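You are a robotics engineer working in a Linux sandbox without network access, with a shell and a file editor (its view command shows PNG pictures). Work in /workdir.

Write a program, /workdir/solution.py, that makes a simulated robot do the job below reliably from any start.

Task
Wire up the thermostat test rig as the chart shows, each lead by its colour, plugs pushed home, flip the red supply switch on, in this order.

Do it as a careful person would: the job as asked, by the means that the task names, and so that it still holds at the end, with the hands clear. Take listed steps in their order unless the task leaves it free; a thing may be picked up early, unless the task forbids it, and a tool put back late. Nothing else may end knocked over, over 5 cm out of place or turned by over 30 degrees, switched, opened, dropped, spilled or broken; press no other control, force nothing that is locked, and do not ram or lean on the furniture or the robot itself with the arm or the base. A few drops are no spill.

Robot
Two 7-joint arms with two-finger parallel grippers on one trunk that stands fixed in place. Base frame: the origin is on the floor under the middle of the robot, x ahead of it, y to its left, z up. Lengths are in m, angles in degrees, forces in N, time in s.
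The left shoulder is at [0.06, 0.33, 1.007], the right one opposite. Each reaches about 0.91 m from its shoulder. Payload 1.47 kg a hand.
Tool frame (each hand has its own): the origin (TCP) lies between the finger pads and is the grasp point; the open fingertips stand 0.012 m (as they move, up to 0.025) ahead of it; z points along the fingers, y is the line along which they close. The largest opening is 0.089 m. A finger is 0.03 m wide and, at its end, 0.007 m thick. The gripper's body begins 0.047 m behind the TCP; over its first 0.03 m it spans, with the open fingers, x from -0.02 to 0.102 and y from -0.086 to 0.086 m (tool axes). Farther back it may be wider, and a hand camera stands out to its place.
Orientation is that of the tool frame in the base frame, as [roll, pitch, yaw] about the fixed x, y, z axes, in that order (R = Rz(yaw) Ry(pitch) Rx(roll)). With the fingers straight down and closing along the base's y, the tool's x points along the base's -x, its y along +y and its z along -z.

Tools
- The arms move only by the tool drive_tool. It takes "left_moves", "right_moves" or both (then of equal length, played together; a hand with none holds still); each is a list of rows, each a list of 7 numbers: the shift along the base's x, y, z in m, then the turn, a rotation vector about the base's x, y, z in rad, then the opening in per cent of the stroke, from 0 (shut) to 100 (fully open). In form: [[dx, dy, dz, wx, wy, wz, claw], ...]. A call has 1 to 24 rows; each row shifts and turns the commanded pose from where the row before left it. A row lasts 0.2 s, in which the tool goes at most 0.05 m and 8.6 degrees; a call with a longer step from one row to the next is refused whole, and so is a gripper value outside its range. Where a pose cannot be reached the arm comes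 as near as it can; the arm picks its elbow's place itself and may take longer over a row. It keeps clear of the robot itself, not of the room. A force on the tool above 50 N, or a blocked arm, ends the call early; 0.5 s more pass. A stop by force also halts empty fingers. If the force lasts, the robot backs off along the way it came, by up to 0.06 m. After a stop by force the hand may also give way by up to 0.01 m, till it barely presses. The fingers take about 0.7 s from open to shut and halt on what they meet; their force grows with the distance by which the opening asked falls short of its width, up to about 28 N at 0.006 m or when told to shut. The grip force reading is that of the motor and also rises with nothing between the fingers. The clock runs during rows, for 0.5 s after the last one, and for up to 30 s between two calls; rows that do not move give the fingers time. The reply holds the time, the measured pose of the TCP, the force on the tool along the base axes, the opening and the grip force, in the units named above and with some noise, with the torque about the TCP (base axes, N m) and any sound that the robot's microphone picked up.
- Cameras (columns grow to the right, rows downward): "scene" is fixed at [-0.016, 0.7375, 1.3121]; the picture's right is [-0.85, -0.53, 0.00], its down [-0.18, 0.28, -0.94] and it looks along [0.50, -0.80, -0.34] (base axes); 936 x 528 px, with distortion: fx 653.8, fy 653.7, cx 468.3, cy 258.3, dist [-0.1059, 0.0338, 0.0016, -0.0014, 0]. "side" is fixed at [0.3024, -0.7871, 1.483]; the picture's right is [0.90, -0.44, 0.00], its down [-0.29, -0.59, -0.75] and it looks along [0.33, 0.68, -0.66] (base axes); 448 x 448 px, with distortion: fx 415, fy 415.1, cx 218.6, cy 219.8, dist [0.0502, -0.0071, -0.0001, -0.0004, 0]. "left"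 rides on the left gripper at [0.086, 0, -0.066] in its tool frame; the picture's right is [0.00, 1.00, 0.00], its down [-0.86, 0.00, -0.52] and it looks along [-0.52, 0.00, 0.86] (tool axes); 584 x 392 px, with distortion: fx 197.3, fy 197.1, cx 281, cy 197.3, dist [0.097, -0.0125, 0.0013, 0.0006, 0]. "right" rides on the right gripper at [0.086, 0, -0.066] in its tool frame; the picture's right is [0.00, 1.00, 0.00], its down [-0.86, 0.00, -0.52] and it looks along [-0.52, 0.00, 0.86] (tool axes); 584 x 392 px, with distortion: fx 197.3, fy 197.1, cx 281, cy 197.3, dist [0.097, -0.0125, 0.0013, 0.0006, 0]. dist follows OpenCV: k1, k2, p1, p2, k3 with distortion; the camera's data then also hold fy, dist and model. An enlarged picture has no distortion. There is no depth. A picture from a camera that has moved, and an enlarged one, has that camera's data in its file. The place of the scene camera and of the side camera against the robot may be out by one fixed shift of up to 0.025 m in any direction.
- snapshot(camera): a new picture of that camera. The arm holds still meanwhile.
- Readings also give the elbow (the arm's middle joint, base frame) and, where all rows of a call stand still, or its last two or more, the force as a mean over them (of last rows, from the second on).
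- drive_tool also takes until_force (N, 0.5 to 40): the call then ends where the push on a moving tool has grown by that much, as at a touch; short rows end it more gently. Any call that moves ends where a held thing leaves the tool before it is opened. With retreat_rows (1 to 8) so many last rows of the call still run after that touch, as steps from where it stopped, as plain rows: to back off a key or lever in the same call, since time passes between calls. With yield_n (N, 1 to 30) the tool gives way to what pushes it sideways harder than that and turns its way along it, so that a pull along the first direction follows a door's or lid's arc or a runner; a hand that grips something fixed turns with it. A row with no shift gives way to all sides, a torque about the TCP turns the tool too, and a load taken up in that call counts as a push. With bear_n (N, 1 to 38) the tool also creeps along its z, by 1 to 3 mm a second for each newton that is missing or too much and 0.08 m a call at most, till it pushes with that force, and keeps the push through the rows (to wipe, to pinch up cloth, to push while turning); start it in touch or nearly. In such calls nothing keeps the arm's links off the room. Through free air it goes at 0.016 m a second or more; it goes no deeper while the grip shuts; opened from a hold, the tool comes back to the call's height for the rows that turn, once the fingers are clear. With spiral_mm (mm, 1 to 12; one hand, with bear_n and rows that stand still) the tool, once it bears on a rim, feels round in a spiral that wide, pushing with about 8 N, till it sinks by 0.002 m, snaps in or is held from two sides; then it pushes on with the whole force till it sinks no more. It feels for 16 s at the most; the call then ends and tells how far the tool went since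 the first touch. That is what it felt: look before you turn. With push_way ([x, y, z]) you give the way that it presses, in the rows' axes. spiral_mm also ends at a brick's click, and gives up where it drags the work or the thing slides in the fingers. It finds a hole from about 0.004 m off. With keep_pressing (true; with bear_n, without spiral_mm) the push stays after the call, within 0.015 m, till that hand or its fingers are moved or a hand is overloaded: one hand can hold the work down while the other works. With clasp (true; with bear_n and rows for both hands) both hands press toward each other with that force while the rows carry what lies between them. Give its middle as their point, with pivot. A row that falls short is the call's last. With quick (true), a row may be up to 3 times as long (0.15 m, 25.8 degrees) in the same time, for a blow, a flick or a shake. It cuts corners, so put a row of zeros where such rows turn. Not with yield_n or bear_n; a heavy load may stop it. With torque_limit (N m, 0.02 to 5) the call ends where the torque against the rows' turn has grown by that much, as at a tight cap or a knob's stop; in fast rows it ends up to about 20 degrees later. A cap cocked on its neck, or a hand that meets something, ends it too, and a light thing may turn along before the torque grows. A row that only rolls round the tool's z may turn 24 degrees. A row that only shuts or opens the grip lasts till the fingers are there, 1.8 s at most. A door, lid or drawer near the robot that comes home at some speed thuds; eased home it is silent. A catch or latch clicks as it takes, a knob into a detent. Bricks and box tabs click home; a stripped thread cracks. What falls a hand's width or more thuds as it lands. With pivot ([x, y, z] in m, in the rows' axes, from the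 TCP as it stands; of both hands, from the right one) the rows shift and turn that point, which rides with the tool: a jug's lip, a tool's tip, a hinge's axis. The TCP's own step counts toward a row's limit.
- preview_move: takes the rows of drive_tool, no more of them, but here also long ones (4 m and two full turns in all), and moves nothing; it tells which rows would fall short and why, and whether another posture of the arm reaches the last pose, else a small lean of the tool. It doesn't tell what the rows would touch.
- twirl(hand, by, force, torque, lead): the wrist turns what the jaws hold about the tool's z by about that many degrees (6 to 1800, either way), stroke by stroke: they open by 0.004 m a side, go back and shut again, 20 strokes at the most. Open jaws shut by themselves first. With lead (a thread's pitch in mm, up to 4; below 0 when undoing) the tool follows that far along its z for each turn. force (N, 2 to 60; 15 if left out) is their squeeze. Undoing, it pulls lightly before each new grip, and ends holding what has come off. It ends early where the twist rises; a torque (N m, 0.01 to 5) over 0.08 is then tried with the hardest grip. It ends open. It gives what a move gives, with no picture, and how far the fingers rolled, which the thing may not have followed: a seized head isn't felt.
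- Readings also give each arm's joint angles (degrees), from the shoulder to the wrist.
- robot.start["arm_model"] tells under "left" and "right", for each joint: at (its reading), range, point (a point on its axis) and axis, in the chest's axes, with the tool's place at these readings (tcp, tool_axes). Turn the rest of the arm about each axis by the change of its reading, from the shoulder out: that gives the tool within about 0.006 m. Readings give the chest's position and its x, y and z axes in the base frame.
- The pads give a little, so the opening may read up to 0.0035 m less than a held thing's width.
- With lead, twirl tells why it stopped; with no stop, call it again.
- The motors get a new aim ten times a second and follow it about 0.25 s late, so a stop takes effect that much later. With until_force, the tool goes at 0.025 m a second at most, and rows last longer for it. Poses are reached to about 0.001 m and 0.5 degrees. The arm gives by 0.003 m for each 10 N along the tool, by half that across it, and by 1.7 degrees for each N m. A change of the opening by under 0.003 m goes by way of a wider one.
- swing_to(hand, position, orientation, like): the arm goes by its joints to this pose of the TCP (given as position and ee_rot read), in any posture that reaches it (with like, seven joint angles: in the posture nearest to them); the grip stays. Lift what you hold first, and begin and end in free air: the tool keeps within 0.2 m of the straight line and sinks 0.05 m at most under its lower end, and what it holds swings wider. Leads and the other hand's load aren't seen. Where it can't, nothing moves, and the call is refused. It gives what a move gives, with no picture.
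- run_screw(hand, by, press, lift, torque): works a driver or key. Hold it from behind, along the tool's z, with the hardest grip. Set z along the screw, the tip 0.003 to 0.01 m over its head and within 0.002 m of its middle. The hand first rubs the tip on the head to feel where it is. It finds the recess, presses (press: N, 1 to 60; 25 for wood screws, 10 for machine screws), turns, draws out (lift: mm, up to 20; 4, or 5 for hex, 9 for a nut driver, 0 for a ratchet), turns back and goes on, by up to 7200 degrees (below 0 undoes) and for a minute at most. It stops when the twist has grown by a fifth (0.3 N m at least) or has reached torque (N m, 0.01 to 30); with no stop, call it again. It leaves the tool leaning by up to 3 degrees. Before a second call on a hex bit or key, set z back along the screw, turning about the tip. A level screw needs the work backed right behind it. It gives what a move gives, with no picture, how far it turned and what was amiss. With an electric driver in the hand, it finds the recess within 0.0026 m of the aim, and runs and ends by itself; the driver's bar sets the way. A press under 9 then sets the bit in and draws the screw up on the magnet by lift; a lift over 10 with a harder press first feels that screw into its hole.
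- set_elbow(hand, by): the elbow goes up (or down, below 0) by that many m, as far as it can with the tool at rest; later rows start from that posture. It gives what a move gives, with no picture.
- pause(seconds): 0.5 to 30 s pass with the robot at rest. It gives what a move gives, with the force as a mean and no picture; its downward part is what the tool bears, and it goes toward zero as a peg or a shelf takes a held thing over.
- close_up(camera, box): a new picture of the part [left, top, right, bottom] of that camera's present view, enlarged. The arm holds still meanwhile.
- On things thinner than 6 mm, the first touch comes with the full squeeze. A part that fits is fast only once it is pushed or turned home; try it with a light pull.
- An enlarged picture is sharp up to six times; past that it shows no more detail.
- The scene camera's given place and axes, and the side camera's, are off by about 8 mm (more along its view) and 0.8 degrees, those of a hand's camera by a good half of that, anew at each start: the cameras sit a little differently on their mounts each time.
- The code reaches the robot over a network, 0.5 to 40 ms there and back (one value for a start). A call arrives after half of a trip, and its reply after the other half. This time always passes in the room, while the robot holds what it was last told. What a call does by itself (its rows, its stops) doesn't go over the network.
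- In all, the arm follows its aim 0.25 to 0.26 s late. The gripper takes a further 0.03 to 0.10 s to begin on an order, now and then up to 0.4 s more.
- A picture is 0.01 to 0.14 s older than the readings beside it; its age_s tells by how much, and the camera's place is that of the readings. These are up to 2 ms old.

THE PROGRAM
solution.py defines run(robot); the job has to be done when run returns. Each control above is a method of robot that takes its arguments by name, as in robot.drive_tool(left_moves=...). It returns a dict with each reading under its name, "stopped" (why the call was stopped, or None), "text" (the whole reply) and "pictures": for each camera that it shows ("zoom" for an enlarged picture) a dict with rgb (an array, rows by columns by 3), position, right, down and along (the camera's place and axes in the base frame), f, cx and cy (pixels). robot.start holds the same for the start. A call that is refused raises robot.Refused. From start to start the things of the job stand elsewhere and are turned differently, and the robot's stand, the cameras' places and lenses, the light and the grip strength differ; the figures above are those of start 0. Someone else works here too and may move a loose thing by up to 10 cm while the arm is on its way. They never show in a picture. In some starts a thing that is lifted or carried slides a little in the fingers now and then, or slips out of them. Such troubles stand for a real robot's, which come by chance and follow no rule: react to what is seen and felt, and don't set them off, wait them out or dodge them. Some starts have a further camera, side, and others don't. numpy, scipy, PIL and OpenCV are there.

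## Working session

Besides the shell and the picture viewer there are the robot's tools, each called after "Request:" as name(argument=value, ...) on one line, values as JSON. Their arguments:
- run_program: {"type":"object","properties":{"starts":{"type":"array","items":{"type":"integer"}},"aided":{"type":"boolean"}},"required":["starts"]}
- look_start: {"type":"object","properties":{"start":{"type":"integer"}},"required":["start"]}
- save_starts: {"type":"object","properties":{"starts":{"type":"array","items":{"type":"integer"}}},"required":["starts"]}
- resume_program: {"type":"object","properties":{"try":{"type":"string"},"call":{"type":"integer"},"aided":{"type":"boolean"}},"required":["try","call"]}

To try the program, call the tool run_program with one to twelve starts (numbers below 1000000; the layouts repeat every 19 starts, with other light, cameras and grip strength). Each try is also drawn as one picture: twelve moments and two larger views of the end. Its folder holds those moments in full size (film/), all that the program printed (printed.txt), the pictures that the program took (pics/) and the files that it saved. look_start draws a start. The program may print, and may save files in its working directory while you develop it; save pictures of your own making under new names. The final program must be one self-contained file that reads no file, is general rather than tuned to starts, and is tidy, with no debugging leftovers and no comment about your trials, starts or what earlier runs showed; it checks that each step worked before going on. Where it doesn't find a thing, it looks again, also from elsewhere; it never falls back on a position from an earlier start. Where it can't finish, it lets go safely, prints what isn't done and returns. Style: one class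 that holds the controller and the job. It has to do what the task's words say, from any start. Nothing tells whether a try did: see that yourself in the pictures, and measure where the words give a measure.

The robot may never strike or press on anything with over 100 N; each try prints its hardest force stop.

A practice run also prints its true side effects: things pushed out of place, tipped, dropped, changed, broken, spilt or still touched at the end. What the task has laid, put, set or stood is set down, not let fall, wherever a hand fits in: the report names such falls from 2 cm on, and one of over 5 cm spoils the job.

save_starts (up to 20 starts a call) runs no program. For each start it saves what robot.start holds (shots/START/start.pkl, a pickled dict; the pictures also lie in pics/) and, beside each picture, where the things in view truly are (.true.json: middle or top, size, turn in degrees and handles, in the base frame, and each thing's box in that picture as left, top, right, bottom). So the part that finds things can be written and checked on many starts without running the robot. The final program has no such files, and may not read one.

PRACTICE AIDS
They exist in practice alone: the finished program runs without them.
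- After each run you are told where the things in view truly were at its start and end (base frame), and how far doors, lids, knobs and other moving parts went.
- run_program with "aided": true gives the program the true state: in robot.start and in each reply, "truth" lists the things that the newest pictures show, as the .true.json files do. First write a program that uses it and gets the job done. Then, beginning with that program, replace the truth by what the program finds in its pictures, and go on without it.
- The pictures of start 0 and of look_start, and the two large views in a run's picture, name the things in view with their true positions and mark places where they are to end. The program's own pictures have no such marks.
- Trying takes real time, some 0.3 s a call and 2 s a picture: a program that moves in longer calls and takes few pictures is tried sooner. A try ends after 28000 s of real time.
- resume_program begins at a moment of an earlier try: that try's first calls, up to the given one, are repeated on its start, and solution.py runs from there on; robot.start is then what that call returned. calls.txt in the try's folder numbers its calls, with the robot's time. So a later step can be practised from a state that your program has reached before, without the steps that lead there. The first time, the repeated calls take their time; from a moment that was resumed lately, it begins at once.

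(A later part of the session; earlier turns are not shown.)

```bash
cd /workdir && sed -n 270,535p core.py
```

```text
        dist = picture.get("dist")
        view = Record(hand=hand, rgb=picture["rgb"].astype(np.float32) / self.tint[hand],
                      nominal_eye=self.state[f"{hand}_position"] + tool @ LENS,
                      nominal_axes=np.column_stack([picture[key] for key in ("right", "down", "along")]),
                      focal=np.array([picture["f"], picture.get("fy", picture["f"])]),
                      middle=np.array([picture["cx"], picture["cy"]]), dist=np.zeros(5) if dist is None else dist)
        return self.place_view(view, self.mount[hand], self.rig[hand])

    def look(self, hand, at=None, span=None):
        """A picture by a hand's camera: all of it, or span pixels wide about a point."""
        if at is None:
            return self.make_view(hand, self.call("snapshot", camera=hand)["pictures"][hand])
        first = self.robot.start["pictures"][hand]
        lens, pose = self.make_view(hand, first), self.pose(hand)
        first_tool = Rotation.from_euler("xyz", self.robot.start[f"{hand}_ee_rot"], degrees=True).as_matrix()
        lens.nominal_axes = turn(self.rig[hand][3]) @ tool_axes(pose) @ first_tool.T @ lens.nominal_axes
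        middle = project(self.place_view(lens, self.mount[hand], self.rig[hand]), np.asarray(at, float))
        size = np.array(first["rgb"].shape[1::-1], float)
        half = size * span / size[0] / 2
        middle = np.clip(middle, half, size - half)
        box = [int(round(edge)) for edge in (*(middle - half), *(middle + half))]
        return self.make_view(hand, self.call("close_up", camera=hand, box=box)["pictures"]["zoom"])

    def eye_pose(self, eye, yaw=0.0, pitch=0.0, lean=0.0):
        """The tool pose that puts the hand's camera at a point."""
        return np.array([*(eye - turn(yaw, pitch, lean) @ DOWN @ LENS), yaw, pitch, lean])

    def aimed_pose(self, point, distance, yaw=0.0, pitch=0.0, lean=0.0):
        """The tool pose whose camera has a point in its middle, clear of the fingers."""
        along = turn(yaw, pitch, lean) @ DOWN @ [-0.517, 0.0, 0.856]
        return self.eye_pose(point - distance * along, yaw, pitch, lean)

    # ---------------------------------------------------------------- finding the rig

    def match_rig(self, views):
        """The rig's place (x, y, z, yaw) whose patches of colour best fit the views, and how well."""
        points = np.array([p for *ranges, _ in PATCHES for p in (
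            np.array(ranges)[:, 0] + np.ptp(ranges, axis=1) * [[0, 0, 0], [1, 0.33, 1], [0, 0.67, 0.5], [1, 1, 0]])])

        def features(rgb):
            log = np.log(rgb + 15)
            mean = log.mean(axis=-1, keepdims=True)
            values = mean + 2.5 * (log - mean)
            values = values - values.mean(axis=-2, keepdims=True)
            values = values.reshape(*values.shape[:-2], -1)
            return values / (np.linalg.norm(values, axis=-1, keepdims=True) + 1.0)

        wanted = features(np.repeat([patch[3] for patch in PATCHES], 4, axis=0).astype(np.float32))
        images = [cv2.GaussianBlur(view.rgb, (0, 0), 1.2) for view in views]

        def fit(places, yaw):
            spots = (places[:, None] + points @ turn(yaw).T).astype(np.float32)
            return np.mean([features(np.nan_to_num(sample(view, image, spots), nan=120.0)) @ wanted
                            for view, image in zip(views, images)], axis=0)

        found = []
        for z, yaw in product((0.755, 0.785, 0.815), range(-20, 21, 4)):
            places = grid(np.arange(0.48, 0.84, 0.01), np.arange(-0.36, 0.24, 0.012), [z]).reshape(-1, 3)
            scores = fit(places, yaw)
            found.append((scores.max(), [*places[scores.argmax()], yaw]))
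        polished = [minimize(lambda p: -fit(p[None, :3], p[3])[0], guess, method="Nelder-Mead", options={
            "initial_simplex": np.vstack([guess, guess + np.diag([0.008, 0.008, 0.008, 2])]), "xatol": 3e-4})
            for _, guess in sorted(found, reverse=True)[:4]]
        best = min(polished, key=lambda result: result.fun)
        return best.x, -best.fun

    def find_rig(self):
        for x, y in ((0.42, 0.0), (0.46, -0.12), (0.38, 0.10)):
            self.drive({hand: [[x, y - 0.04 + 0.15 * side, 1.06, 0, 14, 0]] for hand, side in HANDS.items()})
            views = [self.look(hand) for hand in HANDS]
            place, score = self.match_rig(views)
            self.note(f"rig {np.round(place, 4)} score {score:.2f}")
            if score > 0.6:
                self.rig = {hand: place.copy() for hand in HANDS}
                return
        raise RuntimeError("the rig was not found")

    def find_rings(self, view, sockets, within):
        """Where the view shows the mouths of these sockets, as points on the rig's face."""
        step = 0.00025
        span = np.arange(-within - 0.005, within + 0.005, step)
        inner = np.abs(span) <= within
        bright = np.log(view.rgb.mean(axis=-1) + 15)
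        spokes = np.array([[0, np.cos(a), np.sin(a)] for a in np.radians(np.arange(0, 360, 15))])
        scores = {}
        for socket in sockets:
            radius = 0.0022 if "PROBE" in socket else 0.0032
            spots = grid([0], SOCKET_Y[socket] + span[inner], span[inner])
            contrast = [sample(view, bright, spots + spoke * (radius + 0.0002))
                        - sample(view, bright, spots + spoke * (radius - 0.0009)) for spoke in spokes]
            if np.isfinite(contrast).all():
                scores[socket] = (np.sort(contrast, axis=0)[:16].mean(axis=0), spots, radius)
        if not scores:
            return {}
        slack = np.ones((17, 17), np.uint8)
        together = sum(cv2.dilate(np.minimum(score, 0.4), slack) for score, _, _ in scores.values())
        plateau = cv2.dilate((together > together.max() - 0.02).astype(np.uint8), slack)
        rings = {}
        for socket, (score, spots, radius) in scores.items():
            peak = np.unravel_index(np.argmax(score * plateau), score.shape)
            if score[peak] < 0.15:
                continue
            centre, radii = spots[peak], radius + np.linspace(-0.001, 0.0007, 35)
            for _ in range(3):
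                profiles = np.exp(sample(view, bright, centre + spokes[:, None] * radii[:, None]))
                rise = np.maximum(np.nan_to_num(np.gradient(profiles, axis=1)), 0) ** 2 + 1e-9
                edges = (rise * radii).sum(axis=1) / rise.sum(axis=1)
                centre = centre + 2 * (edges - edges.mean()) @ spokes / len(spokes)
            rings[socket] = centre
        return rings

    def calibrate(self, hand):
        """Fits the camera's mount and the rig's place to the sockets as seen from several sides."""
        side = HANDS[hand]
        target = np.array([0.0, 0.075 if hand == "left" else -0.04, 0.0])
        rough, sightings = self.rig[hand].copy(), []
        prior = np.array([0.006] * 3 + [0.008] * 3 + [0.02] * 3 + [3.0])

        def errors(values):
            misses = []
            for view, sockets, pixels in sightings:
                self.place_view(view, values[:6], rough + values[6:])
                misses.append((project(view, sockets) - pixels).ravel() / view.focal[0] / 0.0006)
            return np.concatenate(misses + [values / prior])

        stances = [(0.22, 5, 15, 0), (0.19, 45, 22, 0), (0.19, 0, 28, 0), (0.20, 5, 2, 0), (0.20, 25, 12, 20),
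                   (0.20, -15, 18, -15), (0.24, 20, 20, 0), (0.24, 0, 10, 0)]
        for distance, yaw, pitch, lean in stances:
            pose = self.aimed_pose(target, distance, side * yaw, pitch, side * lean)
            if not self.reaches(hand, [pose]):
                continue
            self.move(hand, pose, rest=1)
            view = self.look(hand, target, 300)
            rings = self.find_rings(view, SOCKET_Y, 0.007 if len(sightings) > 1 else 0.016)
            if len(rings) < 3:
                continue
            sightings.append((view, np.array([[0, SOCKET_Y[socket], 0] for socket in rings]),
                              project(view, np.array(list(rings.values())))))
            fit = least_squares(errors, np.r_[self.mount[hand], self.rig[hand] - rough], loss="soft_l1", x_scale=prior)
            self.mount[hand], self.rig[hand] = fit.x[:6], rough + fit.x[6:]
            self.note(f"{hand} {len(rings)} rings mount {np.round(fit.x[:3] * 1e3, 2)} {np.round(np.degrees(fit.x[3:6]), 2)}"
                      f" rig {np.round(self.rig[hand], 4)} rms {fit.fun.std():.2f}")
            if len(sightings) >= 6:
                break
        if len(sightings) < 3:
            raise RuntimeError(f"the {hand} camera did not find the sockets")

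    # ---------------------------------------------------------------- finding plugs

    def outline(self, plug, eye):
        """Points on a plug's silhouette and the ways outward from them, in the plug's own frame."""
        eye = plug.axes.T @ (eye - plug.centre)
        inner, points, ways = BODY - ROUNDING, [], []
        for along, first, second in product(range(3), (-1, 1), (-1, 1)):
            i, j = (along + 1) % 3, (along + 2) % 3
            if (first * eye[i] > inner[i]) == (second * eye[j] > inner[j]):
                continue
            edge = np.zeros((14 if along == 0 else 8, 3))
            edge[:, along] = np.linspace(-inner[along], inner[along], len(edge))
            edge[:, i], edge[:, j] = first * inner[i], second * inner[j]
            way = unit(np.cross(edge[0] - eye, np.eye(3)[along]))
            way *= np.sign(way[i] * first + way[j] * second)
            edge += ROUNDING * way
            tail = np.outer(np.linspace(-0.034, -0.015, 12), [1, 0, 0]) - eye
            apart = np.linalg.norm(np.cross(unit(edge - eye)[:, None], tail), axis=-1).min(axis=1)
            points += list(edge[apart > 0.0042])
            ways += [way] * int((apart > 0.0042).sum())
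        return np.array(points), np.array(ways)

    def fit_plug(self, guess, views, spread, ranges=(0.003, 0.002, 0.0012, 0.001)):
        """Moves a plug's model till its outline lies on its edges in the views.

        spread tells how far the guess may be out along and about its own axes. The result's support is
        the share of the outline that is borne out, in the view where that is least.
        """
        plug = Record(**vars(guess))
        spread = np.r_[spread[:3], np.radians(spread[3:])]
        images = []
        for view in views:
            image = likeness(view.rgb, guess.colour)
            if guess.colour == "white":
                inside = guess.centre + grid(np.linspace(-0.014, 0.014, 9), [-0.003, 0, 0.003], [0.004]) @ guess.axes.T
                image = image * (2.0 / (np.nanmax(sample(view, image, inside), initial=1.0)))
            images.append(image.astype(np.float32))
        for reach in ranges:
            offsets = np.arange(-reach, reach + 1e-6, 0.0001)
            slopes, misses, seen, origin = [], [], [], []
            for number, (view, image) in enumerate(zip(views, images)):
                points, ways = self.outline(plug, view.eye)
                lines = plug.centre + (points[:, None] + ways[:, None] * offsets[:, None]) @ plug.axes.T
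                blur = max(0.00025, 0.6 * np.linalg.norm(plug.centre - view.eye) / view.focal[0]) / 0.0001
                fall = -gaussian_filter1d(np.nan_to_num(sample(view, image, lines)), blur, order=1, mode="nearest")
                best = np.argmax(fall * (1 - 0.4 * (offsets / reach) ** 2), axis=1)
                slopes.append(np.hstack([ways, np.cross(points, ways)]))
                misses.append(offsets[best])
                seen.append(fall[np.arange(len(best)), best] * blur > 0.04)
                origin.append(np.full(len(best), number))
            slopes, misses, seen, origin = map(np.concatenate, (slopes, misses, seen, origin))
            strayed = np.r_[plug.axes.T @ (plug.centre - guess.centre),
                            Rotation.from_matrix(guess.axes.T @ plug.axes).as_rotvec()]
            change, weights = np.zeros(6), seen / 0.001 ** 2
            for _ in range(8):
                normal = slopes.T @ (slopes * weights[:, None]) + np.diag(spread ** -2.0)
                change = np.linalg.solve(normal, slopes.T @ (weights * misses) - strayed / spread ** 2)
                left = misses - slopes @ change
                weights = seen / 0.0005 ** 2 / (1 + (left / (reach / 4)) ** 2)
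            plug.centre = plug.centre + plug.axes @ change[:3]
            plug.axes = plug.axes @ Rotation.from_rotvec(change[3:]).as_matrix()
        borne = seen & (np.abs(left) < 0.0006)
        plug.support = min(borne[origin == number].mean() for number in range(len(views)))
        plug.heading = np.degrees(np.arctan2(plug.axes[1, 0], plug.axes[0, 0]))
        plug.rise = np.degrees(np.arcsin(plug.axes[2, 0]))
        return plug

    def map_leads(self, view):
        """For each colour, a map of where the view shows it over the table; and where the view has data."""
        rgb = sample(view, view.rgb, grid(MAP_X, MAP_Y, [LYING_Z]))
        valid = np.isfinite(rgb).all(axis=-1)
        rgb = np.nan_to_num(rgb)
        maps = {colour: likeness(rgb, colour) for colour in COLOURS}
        bright = np.where(valid, rgb.mean(axis=-1), np.median(rgb[valid]))
        table = cv2.medianBlur(np.clip(bright, 0, 255).astype(np.uint8), 45)
        excess = maps["white"] / np.maximum(table, 0.6 * np.median(table)) - 1
        full = max(0.12, np.percentile(excess[valid & (MAP_X < -0.03)[:, None]], 99.7))
        maps["white"] = np.clip((excess / full - 0.15) / 0.55, 0, 1).astype(np.float32)
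        return maps, valid

    def spot_plugs(self, maps, colour):
        """Places and headings on the maps that look like a plug of that colour, the likeliest first."""
        own = maps[colour]
        others = np.max([maps[other] for other in COLOURS if other != colour], axis=0)
        hopeful = np.maximum(own, 0.55 * others)
        crowd = cv2.blur(own, (9, 9))
        peaks = np.argwhere((crowd > 0.6) & (crowd >= cv2.dilate(crowd, np.ones((5, 5), np.uint8))))
        if not len(peaks):
            return []
        nearby = cv2.dilate(((crowd > 0.6)).astype(np.uint8), np.ones((9, 9), np.uint8))
        cells = np.argwhere(nearby[::2, ::2])[:, None] * 2.0

        def mean(image, axes, us, vs):
            spots = (cells + (grid(us, vs, [0]).reshape(-1, 3) @ axes.T)[:, :2])[..., ::-1].astype(np.float32)
            return cv2.remap(image, spots, None, cv2.INTER_LINEAR).mean(axis=1)

        cells = cells[np.argsort(-crowd[tuple(cells[:, 0].astype(int).T)])[:4000]]
        headings, scores = np.arange(-180, 180, 7.5), []
        for heading in headings:
            axes = turn(heading)
            scores.append(mean(hopeful, axes, np.linspace(-13, 13, 9), [-4.5, -2, 2, 4.5])
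                          - 0.7 * mean(own, axes, np.linspace(-15, 15, 7), [-12, -10, 10, 12])
                          - 0.5 * mean(own, axes, [20, 23, 27, 32], [-4, 0, 4])
                          - 0.3 * mean(own, axes, [-21, -24], [-7, 7])
                          + 0.4 * mean(hopeful, axes, [-19, -22, -25, -29], [-1, 1]))
        scores, found = np.array(scores), []
        while len(found) < 4 and scores.max() > 0.75:
            way, cell = np.unravel_index(scores.argmax(), scores.shape)
            row, column = cells[cell, 0].astype(int)
            found.append(Record(colour=colour, centre=np.array([MAP_X[row], MAP_Y[column], LYING_Z]),
                                axes=turn(headings[way]), score=scores.max()))
            scores[:, np.linalg.norm(cells[:, 0] - cells[cell, 0], axis=1) < 16] = 0
        return found

    def is_plugged(self, plug, view):
        """Whether what the view shows there is a plug that sits in a socket."""
        ray = plug.centre - view.eye
        lifted = view.eye + ray * view.eye[2] / -ray[2]
        return any(colour == plug.colour and lifted[0] > -0.045 and abs(lifted[1] - SOCKET_Y[socket]) < 0.012
```

View /workdir/start0/pics/000_scene.png

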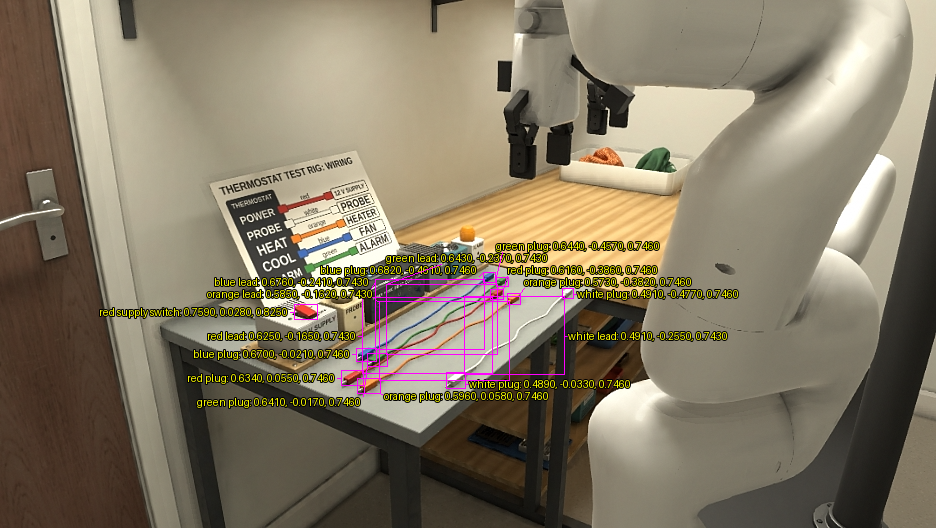

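```bash
cd /workdir && sed -n 535,585p core.py; cat core.py devtail.py > solution.py
```

```text
        return any(colour == plug.colour and lifted[0] > -0.045 and abs(lifted[1] - SOCKET_Y[socket]) < 0.012
                   for socket, colour in self.filled.items())

    def survey(self, attempt=0):
        """Looks down on the table with both hands. Returns the loose plugs, each with what lies round it."""
        x, y, z = [(-0.22, 0.0, 0.245), (-0.17, 0.04, 0.22), (-0.27, -0.04, 0.27), (-0.19, -0.05, 0.20)][attempt % 4]
        eyes = {"left": np.array([x, y + 0.16, z]), "right": np.array([x, y - 0.20, z])}
        self.gap = {hand: STROKE for hand in HANDS}
        self.drive({hand: [self.eye_pose(eye, 8.0 * HANDS[hand])] for hand, eye in eyes.items()})
        plugs = []
        for hand, eye in eyes.items():
            view = self.look(hand, [x + 0.05, eye[1], LYING_Z], 360)
            table = sample(view, view.rgb, grid(MAP_X[90:300:5], eye[1] + np.linspace(-0.1, 0.1, 40), [TABLE_Z]))
            cast = np.nanmedian(table / table.mean(axis=-1, keepdims=True), axis=(0, 1))
            view.rgb /= cast
            self.tint[hand] = self.tint[hand] * cast
            maps, valid = self.map_leads(view)
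            for colour in COLOURS:
                for guess in self.spot_plugs(maps, colour):
                    if self.is_plugged(guess, view):
                        continue
                    plug = self.fit_plug(guess, [view], [0.004, 0.004, 0.0007, 3, 2, 10])
                    plug.view, plug.maps = view, maps
                    plug.merit = plug.score + plug.support - 1.5 * abs(plug.centre[1] - eye[1])
                    if plug.support > 0.3:
                        plugs.append(plug)
        chosen = []
        for plug in sorted(plugs, key=lambda plug: -plug.merit):
            mates = [other for other in chosen if other.colour == plug.colour]
            wanted = 2 - list(self.filled.values()).count(plug.colour)
            if len(mates) < wanted and all(np.linalg.norm(mate.centre - plug.centre) > 0.02 for mate in mates):
                chosen.append(plug)
        for plug in chosen:
            plug.clutter = self.clutter(plug, chosen)
        return chosen

    def clutter(self, plug, plugs):
        """Points, one to the square millimetre, on top of the other leads that lie near a plug."""
        spots = grid(MAP_X, MAP_Y, [TABLE_Z + 0.0046])
        near = np.linalg.norm(spots - plug.centre, axis=-1) < 0.09
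        top = plug.centre + grid(np.linspace(-0.022, 0.015, 38), [-0.002, 0, 0.002], [0.008]) @ plug.axes.T
        ray = top - plug.view.eye
        top_on_map = plug.view.eye + ray * (LYING_Z - plug.view.eye[2]) / ray[..., 2:]
        cells = ((top_on_map[..., 1::-1] - [MAP_Y[0], MAP_X[0]]) / 0.001).astype(np.float32)
        found = []
        for colour in COLOURS:
            if colour == plug.colour:
                continue
            points = spots[near & (plug.maps[colour] > 0.6) & (spots[..., 0] < -0.012)]
            covered = top[cv2.remap(plug.maps[colour], cells, None, cv2.INTER_LINEAR) > 0.6]
            if len(covered) > 4:
```

Request:
run_program(starts=[1])

```text
start 1: the program ran to its end; ended at 443 s after 367 calls; force stops 0; side effects: none; picture: runs/007_start1/film.png
truly, at the start (base frame, m): red lead middle [0.529, -0.069, 0.743]; red plug middle [0.531, 0.15, 0.746], turned 104.0 degrees; red plug middle [0.535, -0.287, 0.746], turned 115.0 degrees; white lead middle [0.432, -0.064, 0.744]; white plug middle [0.432, 0.158, 0.746], turned 83.0 degrees; white plug middle [0.41, -0.284, 0.746], turned 78.0 degrees; orange lead middle [0.578, -0.073, 0.743]; orange plug middle [0.564, 0.146, 0.746], turned 129.0 degrees; orange plug middle [0.587, -0.293, 0.746], turned 115.0 degrees; blue lead middle [0.525, -0.179, 0.744]; blue plug middle [0.56, 0.034, 0.746], turned 9.0 degrees; blue plug middle [0.475, -0.391, 0.746], turned 134.0 degrees; green lead middle [0.413, -0.136, 0.743]; green plug middle [0.472, 0.076, 0.746], turned 123.0 degrees; green plug middle [0.381, -0.352, 0.746], turned 83.0 degrees; red supply switch middle [0.659, 0.128, 0.825], turned to -12.0 degrees (shut -12.0, open 12.0)
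truly, at the end (base frame, m): red lead middle [0.518, -0.027, 0.754]; red plug middle [0.615, 0.128, 0.787], turned 5.0 degrees; red plug middle [0.529, -0.239, 0.746], turned 13.0 degrees; white lead middle [0.502, -0.011, 0.763]; white plug middle [0.617, 0.037, 0.786], turned -178.0 degrees; white plug middle [0.617, -0.062, 0.786], turned -177.0 degrees; orange lead middle [0.504, -0.158, 0.76]; orange plug middle [0.615, -0.095, 0.786], turned -113.0 degrees; orange plug middle [0.615, -0.232, 0.785], turned 2.0 degrees; blue lead middle [0.507, -0.22, 0.762]; blue plug middle [0.615, -0.128, 0.786], turned 168.0 degrees; blue plug middle [0.615, -0.314, 0.785], turned -42.0 degrees; green lead middle [0.513, -0.278, 0.767]; green plug middle [0.615, -0.161, 0.787], turned 9.0 degrees; green plug middle [0.615, -0.392, 0.787], turned -156.0 degrees; red supply switch middle [0.659, 0.128, 0.825], turned to -12.0 degrees (shut -12.0, open 12.0)
truly, parts that move: red supply switch turns from -12 (shut) to 12 (open) degrees: -12 at the start, -12 to -12 on the way, -12 at the end
rs
   pic v082_survey
   pic v083_survey
[ 424.5 s]   red [-100. -144.] -73 sc 1.11 su 0.84 -> thermostat POWER cost 7.90 hind 7.40 lean 0
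   joints [-139.3, 39.6, 142.7, 140.7, -24.1, 74.0, -128.0] [-43.0, -36.0, 31.2, 140.8, 18.8, 72.0, -167.9]
[ 428.2 s] red plug to thermostat POWER with the right hand namespace(pitch=11, gap=0.018, lift=0.001, lean=0, nose=0.004, pose=array([ -0.10270537,  -0.13540729,  -0.01759719, -72.60631859,  11.        ,   0.        ]), hold=np.float64(0.55), hindrance=np.float64(7.4), cost=np.float64(7.9))
   pic v084_take
[ 430.9 s] seen [-100.1 -143.4  -40.3] heading -74.6 rise 1.8 support 0.79
      >> 435.5 stopped in row 5 (right hand): the force on the tool changed by as much as was asked; the commanded pose now lies on the row's line, as far along as the tool got
[ 435.5 s] something lies under the fingers
   pic v085_survey
   pic v086_survey
   joints [-138.6, 41.1, 142.1, 141.5, -24.8, 74.3, -127.0] [-40.5, -35.6, 29.3, 141.6, 17.7, 71.2, -166.8]
............................................................................................................................................................................................................................................................................................................................................................................................................................................................................................................................................................................................................................................................................................................................................................................................................................................................................................................................................................................................................................................................................................................................................................................................................................................................................................................................................................................................................................................................................................................................................................
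```

```bash
cd /workdir && cut -c1-230 runs/007_start1/printed.txt | grep -v "   pic" | head -230
```

```text
[   1.2 s] rig [ 0.6369 -0.0977  0.7799 -0.0332] score 0.80
   joints [22.0, -32.6, -23.2, 142.0, -13.2, 68.8, -138.1] [42.3, -40.7, -39.0, 141.7, -25.4, 73.5, -126.6]
[   8.8 s] left 5 rings mount [-0.14 -0.18  0.77] [-0.02  0.19  0.2 ] rig [ 0.6319 -0.0966  0.7878  0.0946] rms 0.19
[  12.3 s] left 5 rings mount [ 1.91 -1.87 -1.53] [-0.46  0.09  0.12] rig [ 0.63   -0.0951  0.7895  0.1681] rms 0.35
[  15.1 s] left 5 rings mount [ 2.73 -4.54  0.8 ] [-0.5  -0.02  0.24] rig [ 0.6295 -0.0946  0.7862 -0.0397] rms 0.44
[  16.9 s] left 5 rings mount [ 2.58 -5.16  1.3 ] [-0.53  0.01  0.24] rig [ 0.6296 -0.0946  0.7856 -0.0316] rms 0.53
[  19.1 s] left 6 rings mount [ 2.71 -4.71  0.81] [-0.54  0.01  0.22] rig [ 0.6295 -0.0945  0.7862 -0.0152] rms 0.96
[  21.5 s] left 7 rings mount [ 2.69 -4.85  0.86] [-0.58  0.    0.2 ] rig [ 0.6295 -0.0946  0.7862 -0.0099] rms 0.89
   joints [29.8, -35.3, -29.2, 141.3, -17.1, 71.4, -134.3] [42.5, -40.1, -39.3, 141.3, -25.3, 73.2, -126.9]
[  27.0 s] right 6 rings mount [-0.16  0.16  0.23] [-0.01 -0.03 -0.02] rig [ 0.6339 -0.0956  0.7804 -0.0691] rms 0.08
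[  29.8 s] right 5 rings mount [-0.87 -3.   -3.63] [-0.17  0.    0.01] rig [ 0.6294 -0.0957  0.7812 -0.1051] rms 0.20
[  32.5 s] right 6 rings mount [ 0.17  0.8  -6.8 ] [-0.16 -0.07  0.03] rig [ 0.6298 -0.095   0.7861 -0.1599] rms 0.25
[  34.3 s] right 6 rings mount [ 0.18  1.02 -7.  ] [-0.15 -0.08  0.04] rig [ 0.6298 -0.095   0.7864 -0.1637] rms 0.48
[  36.5 s] right 7 rings mount [-0.19  1.25 -7.02] [-0.09  0.02 -0.01] rig [ 0.6296 -0.095   0.7864 -0.0881] rms 0.59
[  39.6 s] right 7 rings mount [-0.09  1.14 -6.92] [-0.11  0.03 -0.02] rig [ 0.6297 -0.0949  0.7863 -0.0738] rms 0.65
   joints [29.7, -35.0, -29.3, 141.1, -17.4, 71.0, -134.3] [-134.6, 42.0, 139.1, 140.5, -26.8, 75.1, -124.9]
[  44.4 s]   orange [-65. 241.] 94 sc 1.29 su 1.00 -> thermostat HEAT cost 0.41 hind 0.00 lean -3
[  44.4 s]   white [-218. -187.] -102 sc 1.13 su 1.00 -> thermostat PROBE cost 0.12 hind 0.00 lean 0
[  44.4 s]   red [ -94. -193.] -98 sc 1.12 su 1.00 -> thermostat POWER cost 0.12 hind 0.00 lean 0
[  44.4 s]   white [-197.  250.] 88 sc 1.34 su 0.87 -> PROBE cost 0.12 hind 0.00 lean 0
[  44.4 s]   red [-98. 244.] 78 sc 1.23 su 0.94 -> 12 V SUPPLY cost 0.34 hind 0.02 lean 0
[  44.4 s]   green [-158.  171.] 73 sc 1.04 su 1.00 -> thermostat ALARM cost 0.12 hind 0.00 lean 0
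[  44.4 s]   orange [ -42. -198.] -87 sc 1.01 su 1.00 -> HEATER cost 2.04 hind 0.00 lean 15
[  44.4 s]   blue [-69. 127.] 97 sc 1.09 su 0.96 -> thermostat COOL cost 0.85 hind 0.53 lean 0
[  44.4 s]   blue [-154. -296.] -91 sc 1.01 su 0.96 -> FAN cost 0.12 hind 0.00 lean 0
[  44.4 s]   green [-248. -257.] -89 sc 0.77 su 0.89 -> ALARM cost 1.52 hind 0.00 lean 0
   joints [30.8, -34.9, -30.1, 140.8, -17.6, 71.4, -133.9] [-134.1, 41.5, 138.9, 140.2, -26.8, 75.2, -125.1]
[  48.9 s] orange plug to HEATER with the right hand namespace(pitch=5, gap=0.018, lift=0.001, lean=15, nose=0.004, pose=array([ -0.04922628,  -0.19256176,  -0.01553985, -86.72019844,   5.        ,  15.        ]), hold=np.float64(
[  51.9 s] seen [ -41.9 -198.3  -40.7] heading -85.9 rise -1.4 support 0.79
[  57.0 s] gripped width 0.0135 short 0.3 off [1.2 0.5 2. ]
[  57.0 s] hold shift [ 0.4 -0.3  0.5] turn [0.1 0.5 0.3] support 0.77
[  64.8 s] hold shift [ 0.4 -0.5  1.5] turn [-3.7  1.2  0. ] support 0.75
[  64.8 s] mouth [0.  0.1 0.2]
      >> 68.1 stopped in row 9 (right hand): the held thing left the tool; the commanded pose is now the measured one
[  68.1 s] pushed: gap 3.2 off [0.6 1.3] F [-0.3, 0.0, 0.2] stopped in row 9 (right hand): the held thing left the tool; the commanded pose is now the measured one
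[  69.2 s] hold shift [-0.1  1.8 -0. ] turn [ 1.6  0.  -0.2] support 0.17
[  69.2 s] mouth None
[  74.4 s] pushed: gap -5.1 off [0.4 0. ] F [-2.6, 1.0, 0.7] None
[  77.7 s] seating [3.2 1.  0.1] support 0.26
[  81.3 s]   orange [-63. 228.] 83 sc 1.29 su 1.00 -> thermostat HEAT cost 0.24 hind 0.00 lean -3
[  81.3 s]   white [-218. -187.] -102 sc 1.17 su 1.00 -> thermostat PROBE cost 0.12 hind 0.00 lean 0
[  81.3 s]   red [ -94. -192.] -98 sc 1.13 su 1.00 -> thermostat POWER cost 0.12 hind 0.00 lean 0
[  81.3 s]   white [-197.  250.] 87 sc 1.32 su 0.87 -> PROBE cost 0.12 hind 0.00 lean 0
[  81.3 s]   red [-98. 244.] 77 sc 1.21 su 0.94 -> 12 V SUPPLY cost 0.12 hind 0.00 lean 0
[  81.3 s]   green [-158.  170.] 73 sc 1.04 su 1.00 -> thermostat ALARM cost 0.12 hind 0.00 lean 0
[  81.3 s]   blue [-154. -296.] -92 sc 0.99 su 0.98 -> FAN cost 0.12 hind 0.00 lean 0
[  81.3 s]   green [-249. -257.] -90 sc 0.93 su 0.96 -> ALARM cost 1.52 hind 0.00 lean 0
[  81.3 s]   blue [-76. 132.] 85 sc 1.05 su 0.70 -> thermostat COOL cost 1.82 hind 1.70 lean 0
[  81.3 s]   orange [ -11. -124.] -3 sc 0.89 su 0.33 -> HEATER none
   joints [30.6, -35.4, -30.7, 141.0, -17.9, 71.3, -134.0] [-143.9, 36.5, 145.7, 140.1, -20.5, 72.7, -131.4]
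[  85.5 s] orange plug to thermostat HEAT with the left hand namespace(pitch=5, gap=0.023, lift=0.001, lean=-3, nose=0.004, pose=array([-0.06472996,  0.22252687, -0.0178555 , 83.00753125,  5.        , -3.        ]), hold=np.float6
[  88.6 s] seen [-63.3 228.1 -39.3] heading 85.8 rise -1.1 support 0.92
[  96.1 s] gripped width 0.0126 short -0.6 off [ 1.2  0.5 -0.3]
[  96.1 s] hold shift [0.5 0.8 0. ] turn [-0.7  1.1  0.3] support 1.00
[ 103.7 s] hold shift [0.  0.6 0.5] turn [-0.4  1.8 -0. ] support 0.92
[ 103.7 s] mouth [0.  0.2 0.5]
      >> 109.2 heard: snap | stopped in row 19 (left hand): the force on the tool changed by as much as was asked; the commanded pose now lies on the row's line, as far along as the tool got
[ 109.2 s] pushed: gap 0.1 off [-0.8 -0.3] F [-1.1, 0.9, 1.0] stopped in row 19 (left hand): the force on the tool changed by as much as was asked; the commanded pose now lies on the row's line, as far along as the tool got
[ 112.7 s] seating [1.  0.2 0. ] support 1.00
[ 115.3 s]   white [-221. -187.] -82 sc 1.22 su 1.00 -> thermostat PROBE cost 0.12 hind 0.00 lean 0
[ 115.3 s]   white [-198.  247.] 81 sc 1.37 su 0.89 -> PROBE cost 0.12 hind 0.00 lean 0
[ 115.3 s]   red [ -93. -192.] -98 sc 1.15 su 0.98 -> thermostat POWER cost 0.12 hind 0.00 lean 0
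[ 115.3 s]   red [-98. 245.] 78 sc 1.21 su 0.96 -> 12 V SUPPLY cost 0.12 hind 0.00 lean 0
[ 115.3 s]   blue [-77. 132.] 87 sc 1.05 su 1.00 -> thermostat COOL cost 0.12 hind 0.00 lean 0
[ 115.3 s]   green [-160.  166.] 65 sc 1.02 su 1.00 -> thermostat ALARM cost 0.12 hind 0.00 lean 0
[ 115.3 s]   orange [ -17. -137.] 12 sc 1.08 su 0.94 -> HEATER cost 3.53 hind 0.00 lean -12
[ 115.3 s]   green [-248. -256.] -90 sc 0.98 su 1.00 -> ALARM cost 1.52 hind 0.00 lean 0
[ 115.3 s]   blue [-154. -296.] -93 sc 1.00 su 1.00 -> FAN cost 0.12 hind 0.00 lean 0
   joints [10.9, -31.8, -13.8, 141.9, -7.6, 69.0, -143.4] [-143.2, 37.4, 145.5, 140.5, -21.1, 73.1, -130.1]
[ 119.5 s] blue plug to thermostat COOL with the left hand namespace(pitch=5, gap=0.023, lift=0.001, lean=0, nose=0.004, pose=array([-0.07704967,  0.12618101, -0.0187878 , 87.4586343 ,  5.        ,  0.        ]), hold=np.float64(0
[ 123.0 s] seen [-77.8 132.5 -39.4] heading 87.1 rise -1.6 support 0.73
[ 130.2 s] gripped width 0.0121 short 0.1 off [1.  0.5 0.3]
[ 130.2 s] hold shift [0.7 0.5 0.2] turn [-0.5  0.5 -0. ] support 0.98
[ 137.8 s] hold shift [0.7 0.6 0. ] turn [ 0.3  0.3 -0.1] support 0.96
[ 137.8 s] mouth [0.  0.  0.3]
      >> 145.1 heard: snap | stopped in row 19 (left hand): the force on the tool changed by as much as was asked; the commanded pose now lies on the row's line, as far along as the tool got
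[ 145.1 s] pushed: gap 0.2 off [-0.6 -0.5] F [-1.2, -0.4, 0.6] stopped in row 19 (left hand): the force on the tool changed by as much as was asked; the commanded pose now lies on the row's line, as far along as the tool got
[ 148.6 s] seating [ 1.1  0.1 -0. ] support 1.00
[ 151.2 s]   red [ -94. -192.] -97 sc 1.16 su 1.00 -> thermostat POWER cost 0.12 hind 0.00 lean 0
[ 151.2 s]   white [-198.  247.] 82 sc 1.36 su 0.89 -> PROBE cost 0.12 hind 0.00 lean 0
[ 151.2 s]   red [-98. 244.] 77 sc 1.22 su 0.93 -> 12 V SUPPLY cost 0.12 hind 0.00 lean 0
[ 151.2 s]   green [-160.  166.] 64 sc 0.99 su 1.00 -> thermostat ALARM cost 0.12 hind 0.00 lean 0
[ 151.2 s]   white [-221. -187.] -80 sc 1.00 su 1.00 -> thermostat PROBE cost 0.12 hind 0.00 lean 0
[ 151.2 s]   green [-248. -257.] -90 sc 0.97 su 0.98 -> ALARM cost 1.52 hind 0.00 lean 0
[ 151.2 s]   orange [ -17. -138.] 13 sc 1.01 su 0.94 -> HEATER none
[ 151.2 s]   blue [-164. -369.] -75 sc 1.07 su 0.96 -> FAN cost 0.12 hind 0.00 lean 0
   joints [-13.4, -30.2, 6.7, 140.9, 3.6, 69.2, -153.7] [-142.2, 38.1, 145.0, 140.9, -22.1, 73.3, -129.4]
[ 155.9 s] green plug to thermostat ALARM with the left hand namespace(pitch=11, gap=0.023, lift=0.001, lean=0, nose=0.004, pose=array([-0.16357276,  0.15806594, -0.01759719, 64.47433627, 11.        ,  0.        ]), hold=np.float6
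[ 159.2 s] seen [-160.2  165.8  -40.1] heading 64.9 rise 2.6 support 0.91
[ 166.1 s] gripped width 0.0124 short 0.5 off [ 0.3 -0.6  0.5]
[ 166.1 s] hold shift [ 0.5  0.3 -0.2] turn [-2.6  0.1  0.1] support 0.96
[ 172.3 s] hold shift [ 0.3  0.5 -0.1] turn [-1.   1.   0.5] support 0.92
[ 172.3 s] mouth [0.  0.2 0.3]
      >> 180.2 heard: snap | stopped in row 19 (left hand): the force on the tool changed by as much as was asked; the commanded pose now lies on the row's line, as far along as the tool got
[ 180.2 s] pushed: gap -0.4 off [-0.7  0.3] F [-0.8, -0.3, 0.3] stopped in row 19 (left hand): the force on the tool changed by as much as was asked; the commanded pose now lies on the row's line, as far along as the tool got
      >> 183.5 left hand out of reach, approached as far as the arm can: row 1 (row 1: the arm is stretched; short by 0.004 m and 0.0 degrees)
[ 183.5 s] seating [ 0.7  0.1 -0. ] support 0.96
[ 187.0 s]   white [-218. -196.] -97 sc 1.35 su 1.00 -> thermostat PROBE cost 0.12 hind 0.00 lean 0
[ 187.0 s]   red [ -94. -192.] -97 sc 1.14 su 1.00 -> thermostat POWER cost 0.12 hind 0.00 lean 0
[ 187.0 s]   white [-199.  243.] 75 sc 1.35 su 0.89 -> PROBE cost 0.12 hind 0.00 lean 0
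[ 187.0 s]   red [-98. 245.] 77 sc 1.19 su 0.94 -> 12 V SUPPLY cost 0.12 hind 0.00 lean 0
[ 187.0 s]   orange [ -17. -138.] 13 sc 1.09 su 0.94 -> HEATER cost 3.39 hind 0.00 lean -15
[ 187.0 s]   green [-251. -278.] -67 sc 1.02 su 1.00 -> ALARM cost 1.59 hind 0.00 lean 0
[ 187.0 s]   blue [-165. -369.] -75 sc 1.08 su 0.94 -> FAN cost 0.12 hind 0.00 lean 0
   joints [-35.4, -33.3, 24.9, 141.0, 14.3, 70.6, -164.3] [-141.3, 38.4, 143.7, 140.7, -22.6, 73.2, -128.9]
[ 191.8 s] white plug to PROBE with the left hand namespace(pitch=5, gap=0.023, lift=0.001, lean=0, nose=0.004, pose=array([-0.20076414,  0.23663299, -0.0187878 , 75.20278156,  5.        ,  0.        ]), hold=np.float64(0.68333333
[ 193.9 s] seen [-199.4  242.4  -39.2] heading 75.2 rise -2.4 support 0.89
[ 201.4 s] gripped width 0.0127 short -0.0 off [ 0.5 -0.4 -0. ]
[ 201.4 s] hold shift [-0.2  0.5  0.6] turn [-0.9  0.9 -0.1] support 0.77
[ 208.7 s] hold shift [ 0.4  1.4 -0.5] turn [-3.2 -1.7  0.4] support 0.72
[ 208.7 s] mouth [0.  0.1 0.4]
      >> 216.5 heard: snap | stopped in row 23 (left hand): the force on the tool changed by as much as was asked; the commanded pose now lies on the row's line, as far along as the tool got
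[ 216.5 s] pushed: gap -0.6 off [-0.4 -0.6] F [-1.7, -2.7, 0.1] stopped in row 23 (left hand): the force on the tool changed by as much as was asked; the commanded pose now lies on the row's line, as far along as the tool got
[ 220.1 s] seating [-0.2  0.   0. ] support 0.96
[ 222.3 s]   white [-219. -207.] -93 sc 1.22 su 1.00 -> thermostat PROBE cost 0.12 hind 0.00 lean 0
[ 222.3 s]   red [ -93. -192.] -98 sc 1.16 su 0.98 -> thermostat POWER cost 0.12 hind 0.00 lean 0
[ 222.3 s]   red [-99. 245.] 77 sc 1.18 su 0.94 -> 12 V SUPPLY cost 0.12 hind 0.00 lean 0
[ 222.3 s]   orange [ -17. -138.] 14 sc 1.10 su 0.94 -> HEATER none
[ 222.3 s]   green [-251. -278.] -67 sc 1.01 su 0.98 -> ALARM cost 1.59 hind 0.00 lean 0
[ 222.3 s]   blue [-164. -369.] -75 sc 1.08 su 0.94 -> FAN cost 0.12 hind 0.00 lean 0
   joints [-130.2, 43.5, 136.4, 139.4, -29.1, 76.9, -122.6] [-140.2, 39.2, 143.7, 140.7, -23.1, 73.9, -128.5]
[ 226.9 s] white plug to thermostat PROBE with the right hand namespace(pitch=5, gap=0.023, lift=0.001, lean=0, nose=0.004, pose=array([ -0.21827024,  -0.20040238,  -0.0187878 , -92.73189035,   5.        ,   0.        ]), hold=np.
[ 229.4 s] seen [-219.  -206.6  -40.2] heading -92.5 rise 0.9 support 0.96
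[ 235.8 s] gripped width 0.0124 short 0.3 off [-0.4  0.1  0.3]
[ 235.8 s] hold shift [-0.1  0.1  0.7] turn [-0.5  2.6 -0.1] support 0.81
[ 241.5 s] hold shift [0.2 1.3 0.1] turn [1.6 0.5 0.2] support 0.79
[ 241.5 s] mouth [0.  0.2 0. ]
      >> 248.3 heard: snap
[ 248.3 s] pushed: gap -0.6 off [-0.2  0. ] F [-12.6, -3.6, 4.7] None
[ 252.1 s] seating [ 0.3 -0.1  0. ] support 1.00
[ 255.7 s]   red [ -94. -192.] -98 sc 1.13 su 1.00 -> thermostat POWER cost 0.12 hind 0.00 lean 0
[ 255.7 s]   red [-98. 245.] 77 sc 1.19 su 0.94 -> 12 V SUPPLY cost 0.12 hind 0.00 lean 0
[ 255.7 s]   green [-251. -278.] -67 sc 1.02 su 1.00 -> ALARM cost 1.59 hind 0.00 lean 0
[ 255.7 s]   orange [ -19. -138.] 17 sc 1.02 su 0.89 -> HEATER cost 2.49 hind 0.00 lean -3
[ 255.7 s]   blue [-165. -369.] -75 sc 1.07 su 0.98 -> FAN cost 0.12 hind 0.00 lean 0
   joints [-129.5, 45.3, 135.6, 140.0, -30.7, 77.8, -121.9] [-145.1, 37.3, 146.6, 140.3, -20.3, 73.4, -131.8]
[ 260.2 s] orange plug to HEATER with the right hand namespace(pitch=26, gap=0.023, lift=0.001, lean=-3, nose=0.004, pose=array([-0.03214456, -0.14075886, -0.01502617, 16.83328962, 26.        , -3.        ]), hold=np.float64(0.25)
[ 263.6 s] seen [ -21.4 -138.8  -33.3] heading 17.1 rise 2.6 support 0.87
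[ 269.5 s] gripped width 0.0126 short -0.4 off [ 0.6  0.6 -0.4]
[ 269.5 s] hold shift [0.6 0.2 0. ] turn [ 0.4 -2.4 -0.1] support 1.00
[ 275.1 s] hold shift [0.  0.2 0.8] turn [ 0.2  0.9 -0. ] support 0.88
[ 275.1 s] mouth [ 0.  -0.   0.3]
      >> 282.6 heard: snap
[ 282.6 s] pushed: gap -2.7 off [ 0.  -0.9] F [-8.8, -1.5, 1.1] None
[ 286.9 s] seating [1.1 0.2 0. ] support 1.00
[ 290.5 s]   red [ -94. -192.] -98 sc 1.14 su 1.00 -> thermostat POWER cost 0.12 hind 0.00 lean 0
[ 290.5 s]   red [-98. 245.] 77 sc 1.20 su 0.94 -> 12 V SUPPLY cost 0.12 hind 0.00 lean 0
[ 290.5 s]   green [-251. -278.] -67 sc 1.03 su 1.00 -> ALARM cost 1.59 hind 0.00 lean 0
[ 290.5 s]   blue [-172. -348.] -72 sc 1.06 su 0.96 -> FAN cost 0.15 hind 0.03 lean 0
   joints [-127.1, 46.0, 134.5, 139.4, -31.3, 78.6, -120.3] [-130.5, 44.1, 137.0, 139.9, -29.2, 77.3, -122.3]
[ 294.1 s] red plug to 12 V SUPPLY with the left hand namespace(pitch=5, gap=0.023, lift=0.001, lean=0, nose=0.004, pose=array([-0.09976117,  0.2388121 , -0.0187878 , 77.34319071,  5.        ,  0.        ]), hold=np.float64(0.6666
[ 296.4 s] seen [-98.3 244.6 -40.2] heading 80.6 rise 1.9 support 0.92
[ 302.9 s] gripped width 0.0122 short -0.9 off [ 1.1  1.1 -0.8]
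[ 302.9 s] hold shift [0.7 0.7 0.1] turn [-2.7 -0.4  0.4] support 0.94
[ 310.5 s] hold shift [ 0.3  0.6 -0. ] turn [-0.7  0.6  0. ] support 0.96
[ 310.5 s] mouth [0.  0.1 0.1]
      >> 317.6 heard: snap | stopped in row 17 (left hand): the force on the tool changed by as much as was asked; the commanded pose now lies on the row's line, as far along as the tool got
[ 317.6 s] pushed: gap -0.0 off [-0.6 -0.1] F [-1.0, -0.1, -0.7] stopped in row 17 (left hand): the force on the tool changed by as much as was asked; the commanded pose now lies on the row's line, as far along as the tool got
[ 321.1 s] seating [ 0.7  0.1 -0. ] support 0.96
[ 324.1 s]   red [-101. -143.] -77 sc 1.13 su 0.90 -> thermostat POWER cost 6.13 hind 5.72 lean 3
[ 324.1 s]   green [-251. -278.] -67 sc 1.01 su 1.00 -> ALARM cost 1.59 hind 0.00 lean 0
[ 324.1 s]   blue [-172. -348.] -72 sc 1.06 su 0.94 -> FAN cost 0.12 hind 0.00 lean 0
   joints [-142.9, 38.3, 145.5, 141.1, -21.5, 73.4, -129.6] [-130.6, 43.9, 136.7, 140.0, -29.3, 76.9, -122.5]
[ 328.3 s] blue plug to FAN with the right hand namespace(pitch=5, gap=0.023, lift=0.001, lean=0, nose=0.004, pose=array([ -0.17365265,  -0.34223407,  -0.0187878 , -71.60410746,   5.        ,   0.        ]), hold=np.float64(0.6833
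[ 330.5 s] seen [-171.6 -348.   -39.1] heading -72.3 rise -2.2 support 0.96
[ 337.3 s] gripped width 0.0124 short -0.9 off [ 0.1  0.1 -0.9]
[ 337.3 s] hold shift [ 0.9  0.  -0.2] turn [-0.1  0.9 -0. ] support 0.89
      >> 344.7 right hand out of reach, approached as far as the arm can: row 1 (row 1: joint 1, 3, 7 at its end (1 is at the shoulder); short by 0.003 m and 3.0 degrees)
[ 346.1 s] hold shift [ 0.6  0.3 -0.1] turn [-0.3  0.8 -0.1] support 0.98
[ 346.1 s] mouth [0.  0.  0.1]
      >> 347.1 right hand out of reach, approached as far as the arm can: row 2 (row 2: joint 3, 7 at its end (1 is at the shoulder); short by 0.008 m and 2.0 degrees)
      >> 347.8 right hand out of reach, approached as far as the arm can: row 1 (row 1: joint 3, 7 at its end (1 is at the shoulder); short by 0.006 m and 2.0 degrees)
      >> 348.5 right hand out of reach, approached as far as the arm can: row 1 (row 1: joint 3, 7 at its end (1 is at the shoulder); short by 0.006 m and 2.0 degrees)
      >> 349.3 right hand out of reach, approached as far as the arm can: row 1 (row 1: joint 3, 7 at its end (1 is at the shoulder); short by 0.004 m and 2.0 degrees)
      >> 354.4 heard: snap | stopped in row 22 (right hand): the force on the tool changed by as much as was asked; the commanded pose now lies on the row's line, as far along as the tool got
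[ 354.4 s] pushed: gap 0.7 off [ 1.2 -0.3] F [-2.0, -2.5, -0.2] stopped in row 22 (right hand): the force on the tool changed by as much as was asked; the commanded pose now lies on the row's line, as far along as the tool got
      >> 358.1 right hand out of reach, approached as far as the arm can: row 2 (row 2: joint 1, 3, 7 at its end (1 is at the shoulder); short by 0.03 m and 3.0 degrees)
[ 358.1 s] seating [ 0.2  1.1 -0. ] support 1.00
[ 361.9 s]   green [-251. -278.] -68 sc 1.02 su 1.00 -> ALARM cost 1.59 hind 0.00 lean 0
[ 361.9 s]   red [-102. -143.] -77 sc 1.15 su 0.79 -> thermostat POWER cost 6.34 hind 5.93 lean 3
   joints [-141.7, 38.1, 144.9, 141.0, -22.1, 72.7, -128.7] [-144.5, 36.7, 146.0, 141.1, -20.5, 72.0, -131.2]
[ 366.0 s] green plug to ALARM with the right hand namespace(pitch=5, gap=0.023, lift=0.0053, lean=0, nose=0.004, pose=array([ -0.25344591,  -0.27238552,  -0.0144878 , -67.57212187,   5.        ,   0.        ]), hold=np.float64(0.
[ 367.9 s] seen [-251.2 -278.5  -41.3] heading -65.6 rise 3.5 support 0.94
[ 374.5 s] gripped width 0.012 short 0.8 off [-0.1  1.3  0.8]
[ 374.5 s] hold shift [0.3 0.3 0.2] turn [-1.6  0.2  0. ] support 0.89
[ 382.1 s] hold shift [ 0.5  0.1 -0.2] turn [-1.1 -0.3  0.1] support 0.83
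[ 382.1 s] mouth [0.  0.  0.4]
      >> 389.6 heard: snap
[ 389.6 s] pushed: gap -0.8 off [-0.3 -0.4] F [-11.8, 0.3, 1.4] None
[ 393.8 s] seating [ 0.4  0.2 -0. ] support 0.94
[ 397.4 s]   red [-102. -143.] -77 sc 1.14 su 0.81 -> thermostat POWER cost 6.49 hind 6.08 lean 3
   joints [-140.6, 38.6, 144.1, 140.7, -22.4, 73.4, -128.9] [-119.9, 51.9, 130.8, 138.9, -37.1, 82.7, -115.0]
[ 401.4 s] red plug to thermostat POWER with the right hand namespace(pitch=5, gap=0.018, lift=0.001, lean=3, nose=0.004, pose=array([ -0.1043333 ,  -0.13722498,  -0.01798634, -76.90301969,   5.        ,   3.        ]), hold=np.fl
[ 403.6 s] seen [-101.8 -142.9  -39.9] heading -75.7 rise 1.0 support 0.79
      >> 406.8 stopped in row 6 (right hand): the force on the tool changed by as much as was asked; the commanded pose now lies on the row's line, as far along as the tool got
[ 406.8 s] something lies under the fingers
[ 411.2 s]   red [-100. -144.] -74 sc 1.10 su 0.88 -> thermostat POWER cost 7.20 hind 6.70 lean 0
   joints [-140.5, 39.1, 142.9, 140.9, -23.3, 73.5, -129.1] [-40.4, -35.1, 29.3, 141.0, 17.5, 71.3, -166.6]
[ 414.3 s] red plug to thermostat POWER with the right hand namespace(pitch=11, gap=0.018, lift=0.001, lean=0, nose=0.004, pose=array([ -0.10189088,  -0.13535798,  -0.01759719, -73.83161521,  11.        ,   0.        ]), hold=np.f
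[ 417.3 s] seen [ -99.4 -142.9  -41.7] heading -74.9 rise -5.6 support 0.74
      >> 420.9 stopped in row 6 (right hand): the force on the tool changed by as much as was asked; the commanded pose now lies on the row's line, as far along as the tool got
[ 420.9 s] something lies under the fingers
[ 424.5 s]   red [-100. -144.] -73 sc 1.11 su 0.84 -> thermostat POWER cost 7.90 hind 7.40 lean 0
   joints [-139.3, 39.6, 142.7, 140.7, -24.1, 74.0, -128.0] [-43.0, -36.0, 31.2, 140.8, 18.8, 72.0, -167.9]
[ 428.2 s] red plug to thermostat POWER with the right hand namespace(pitch=11, gap=0.018, lift=0.001, lean=0, nose=0.004, pose=array([ -0.10270537,  -0.13540729,  -0.01759719, -72.60631859,  11.        ,   0.        ]), hold=np.f
[ 430.9 s] seen [-100.1 -143.4  -40.3] heading -74.6 rise 1.8 support 0.79
      >> 435.5 stopped in row 5 (right hand): the force on the tool changed by as much as was asked; the commanded pose now lies on the row's line, as far along as the tool got
[ 435.5 s] something lies under the fingers
   joints [-138.6, 41.1, 142.1, 141.5, -24.8, 74.3, -127.0] [-40.5, -35.6, 29.3, 141.6, 17.7, 71.2, -166.8]
......................................................................................................................................................................................................................................
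```

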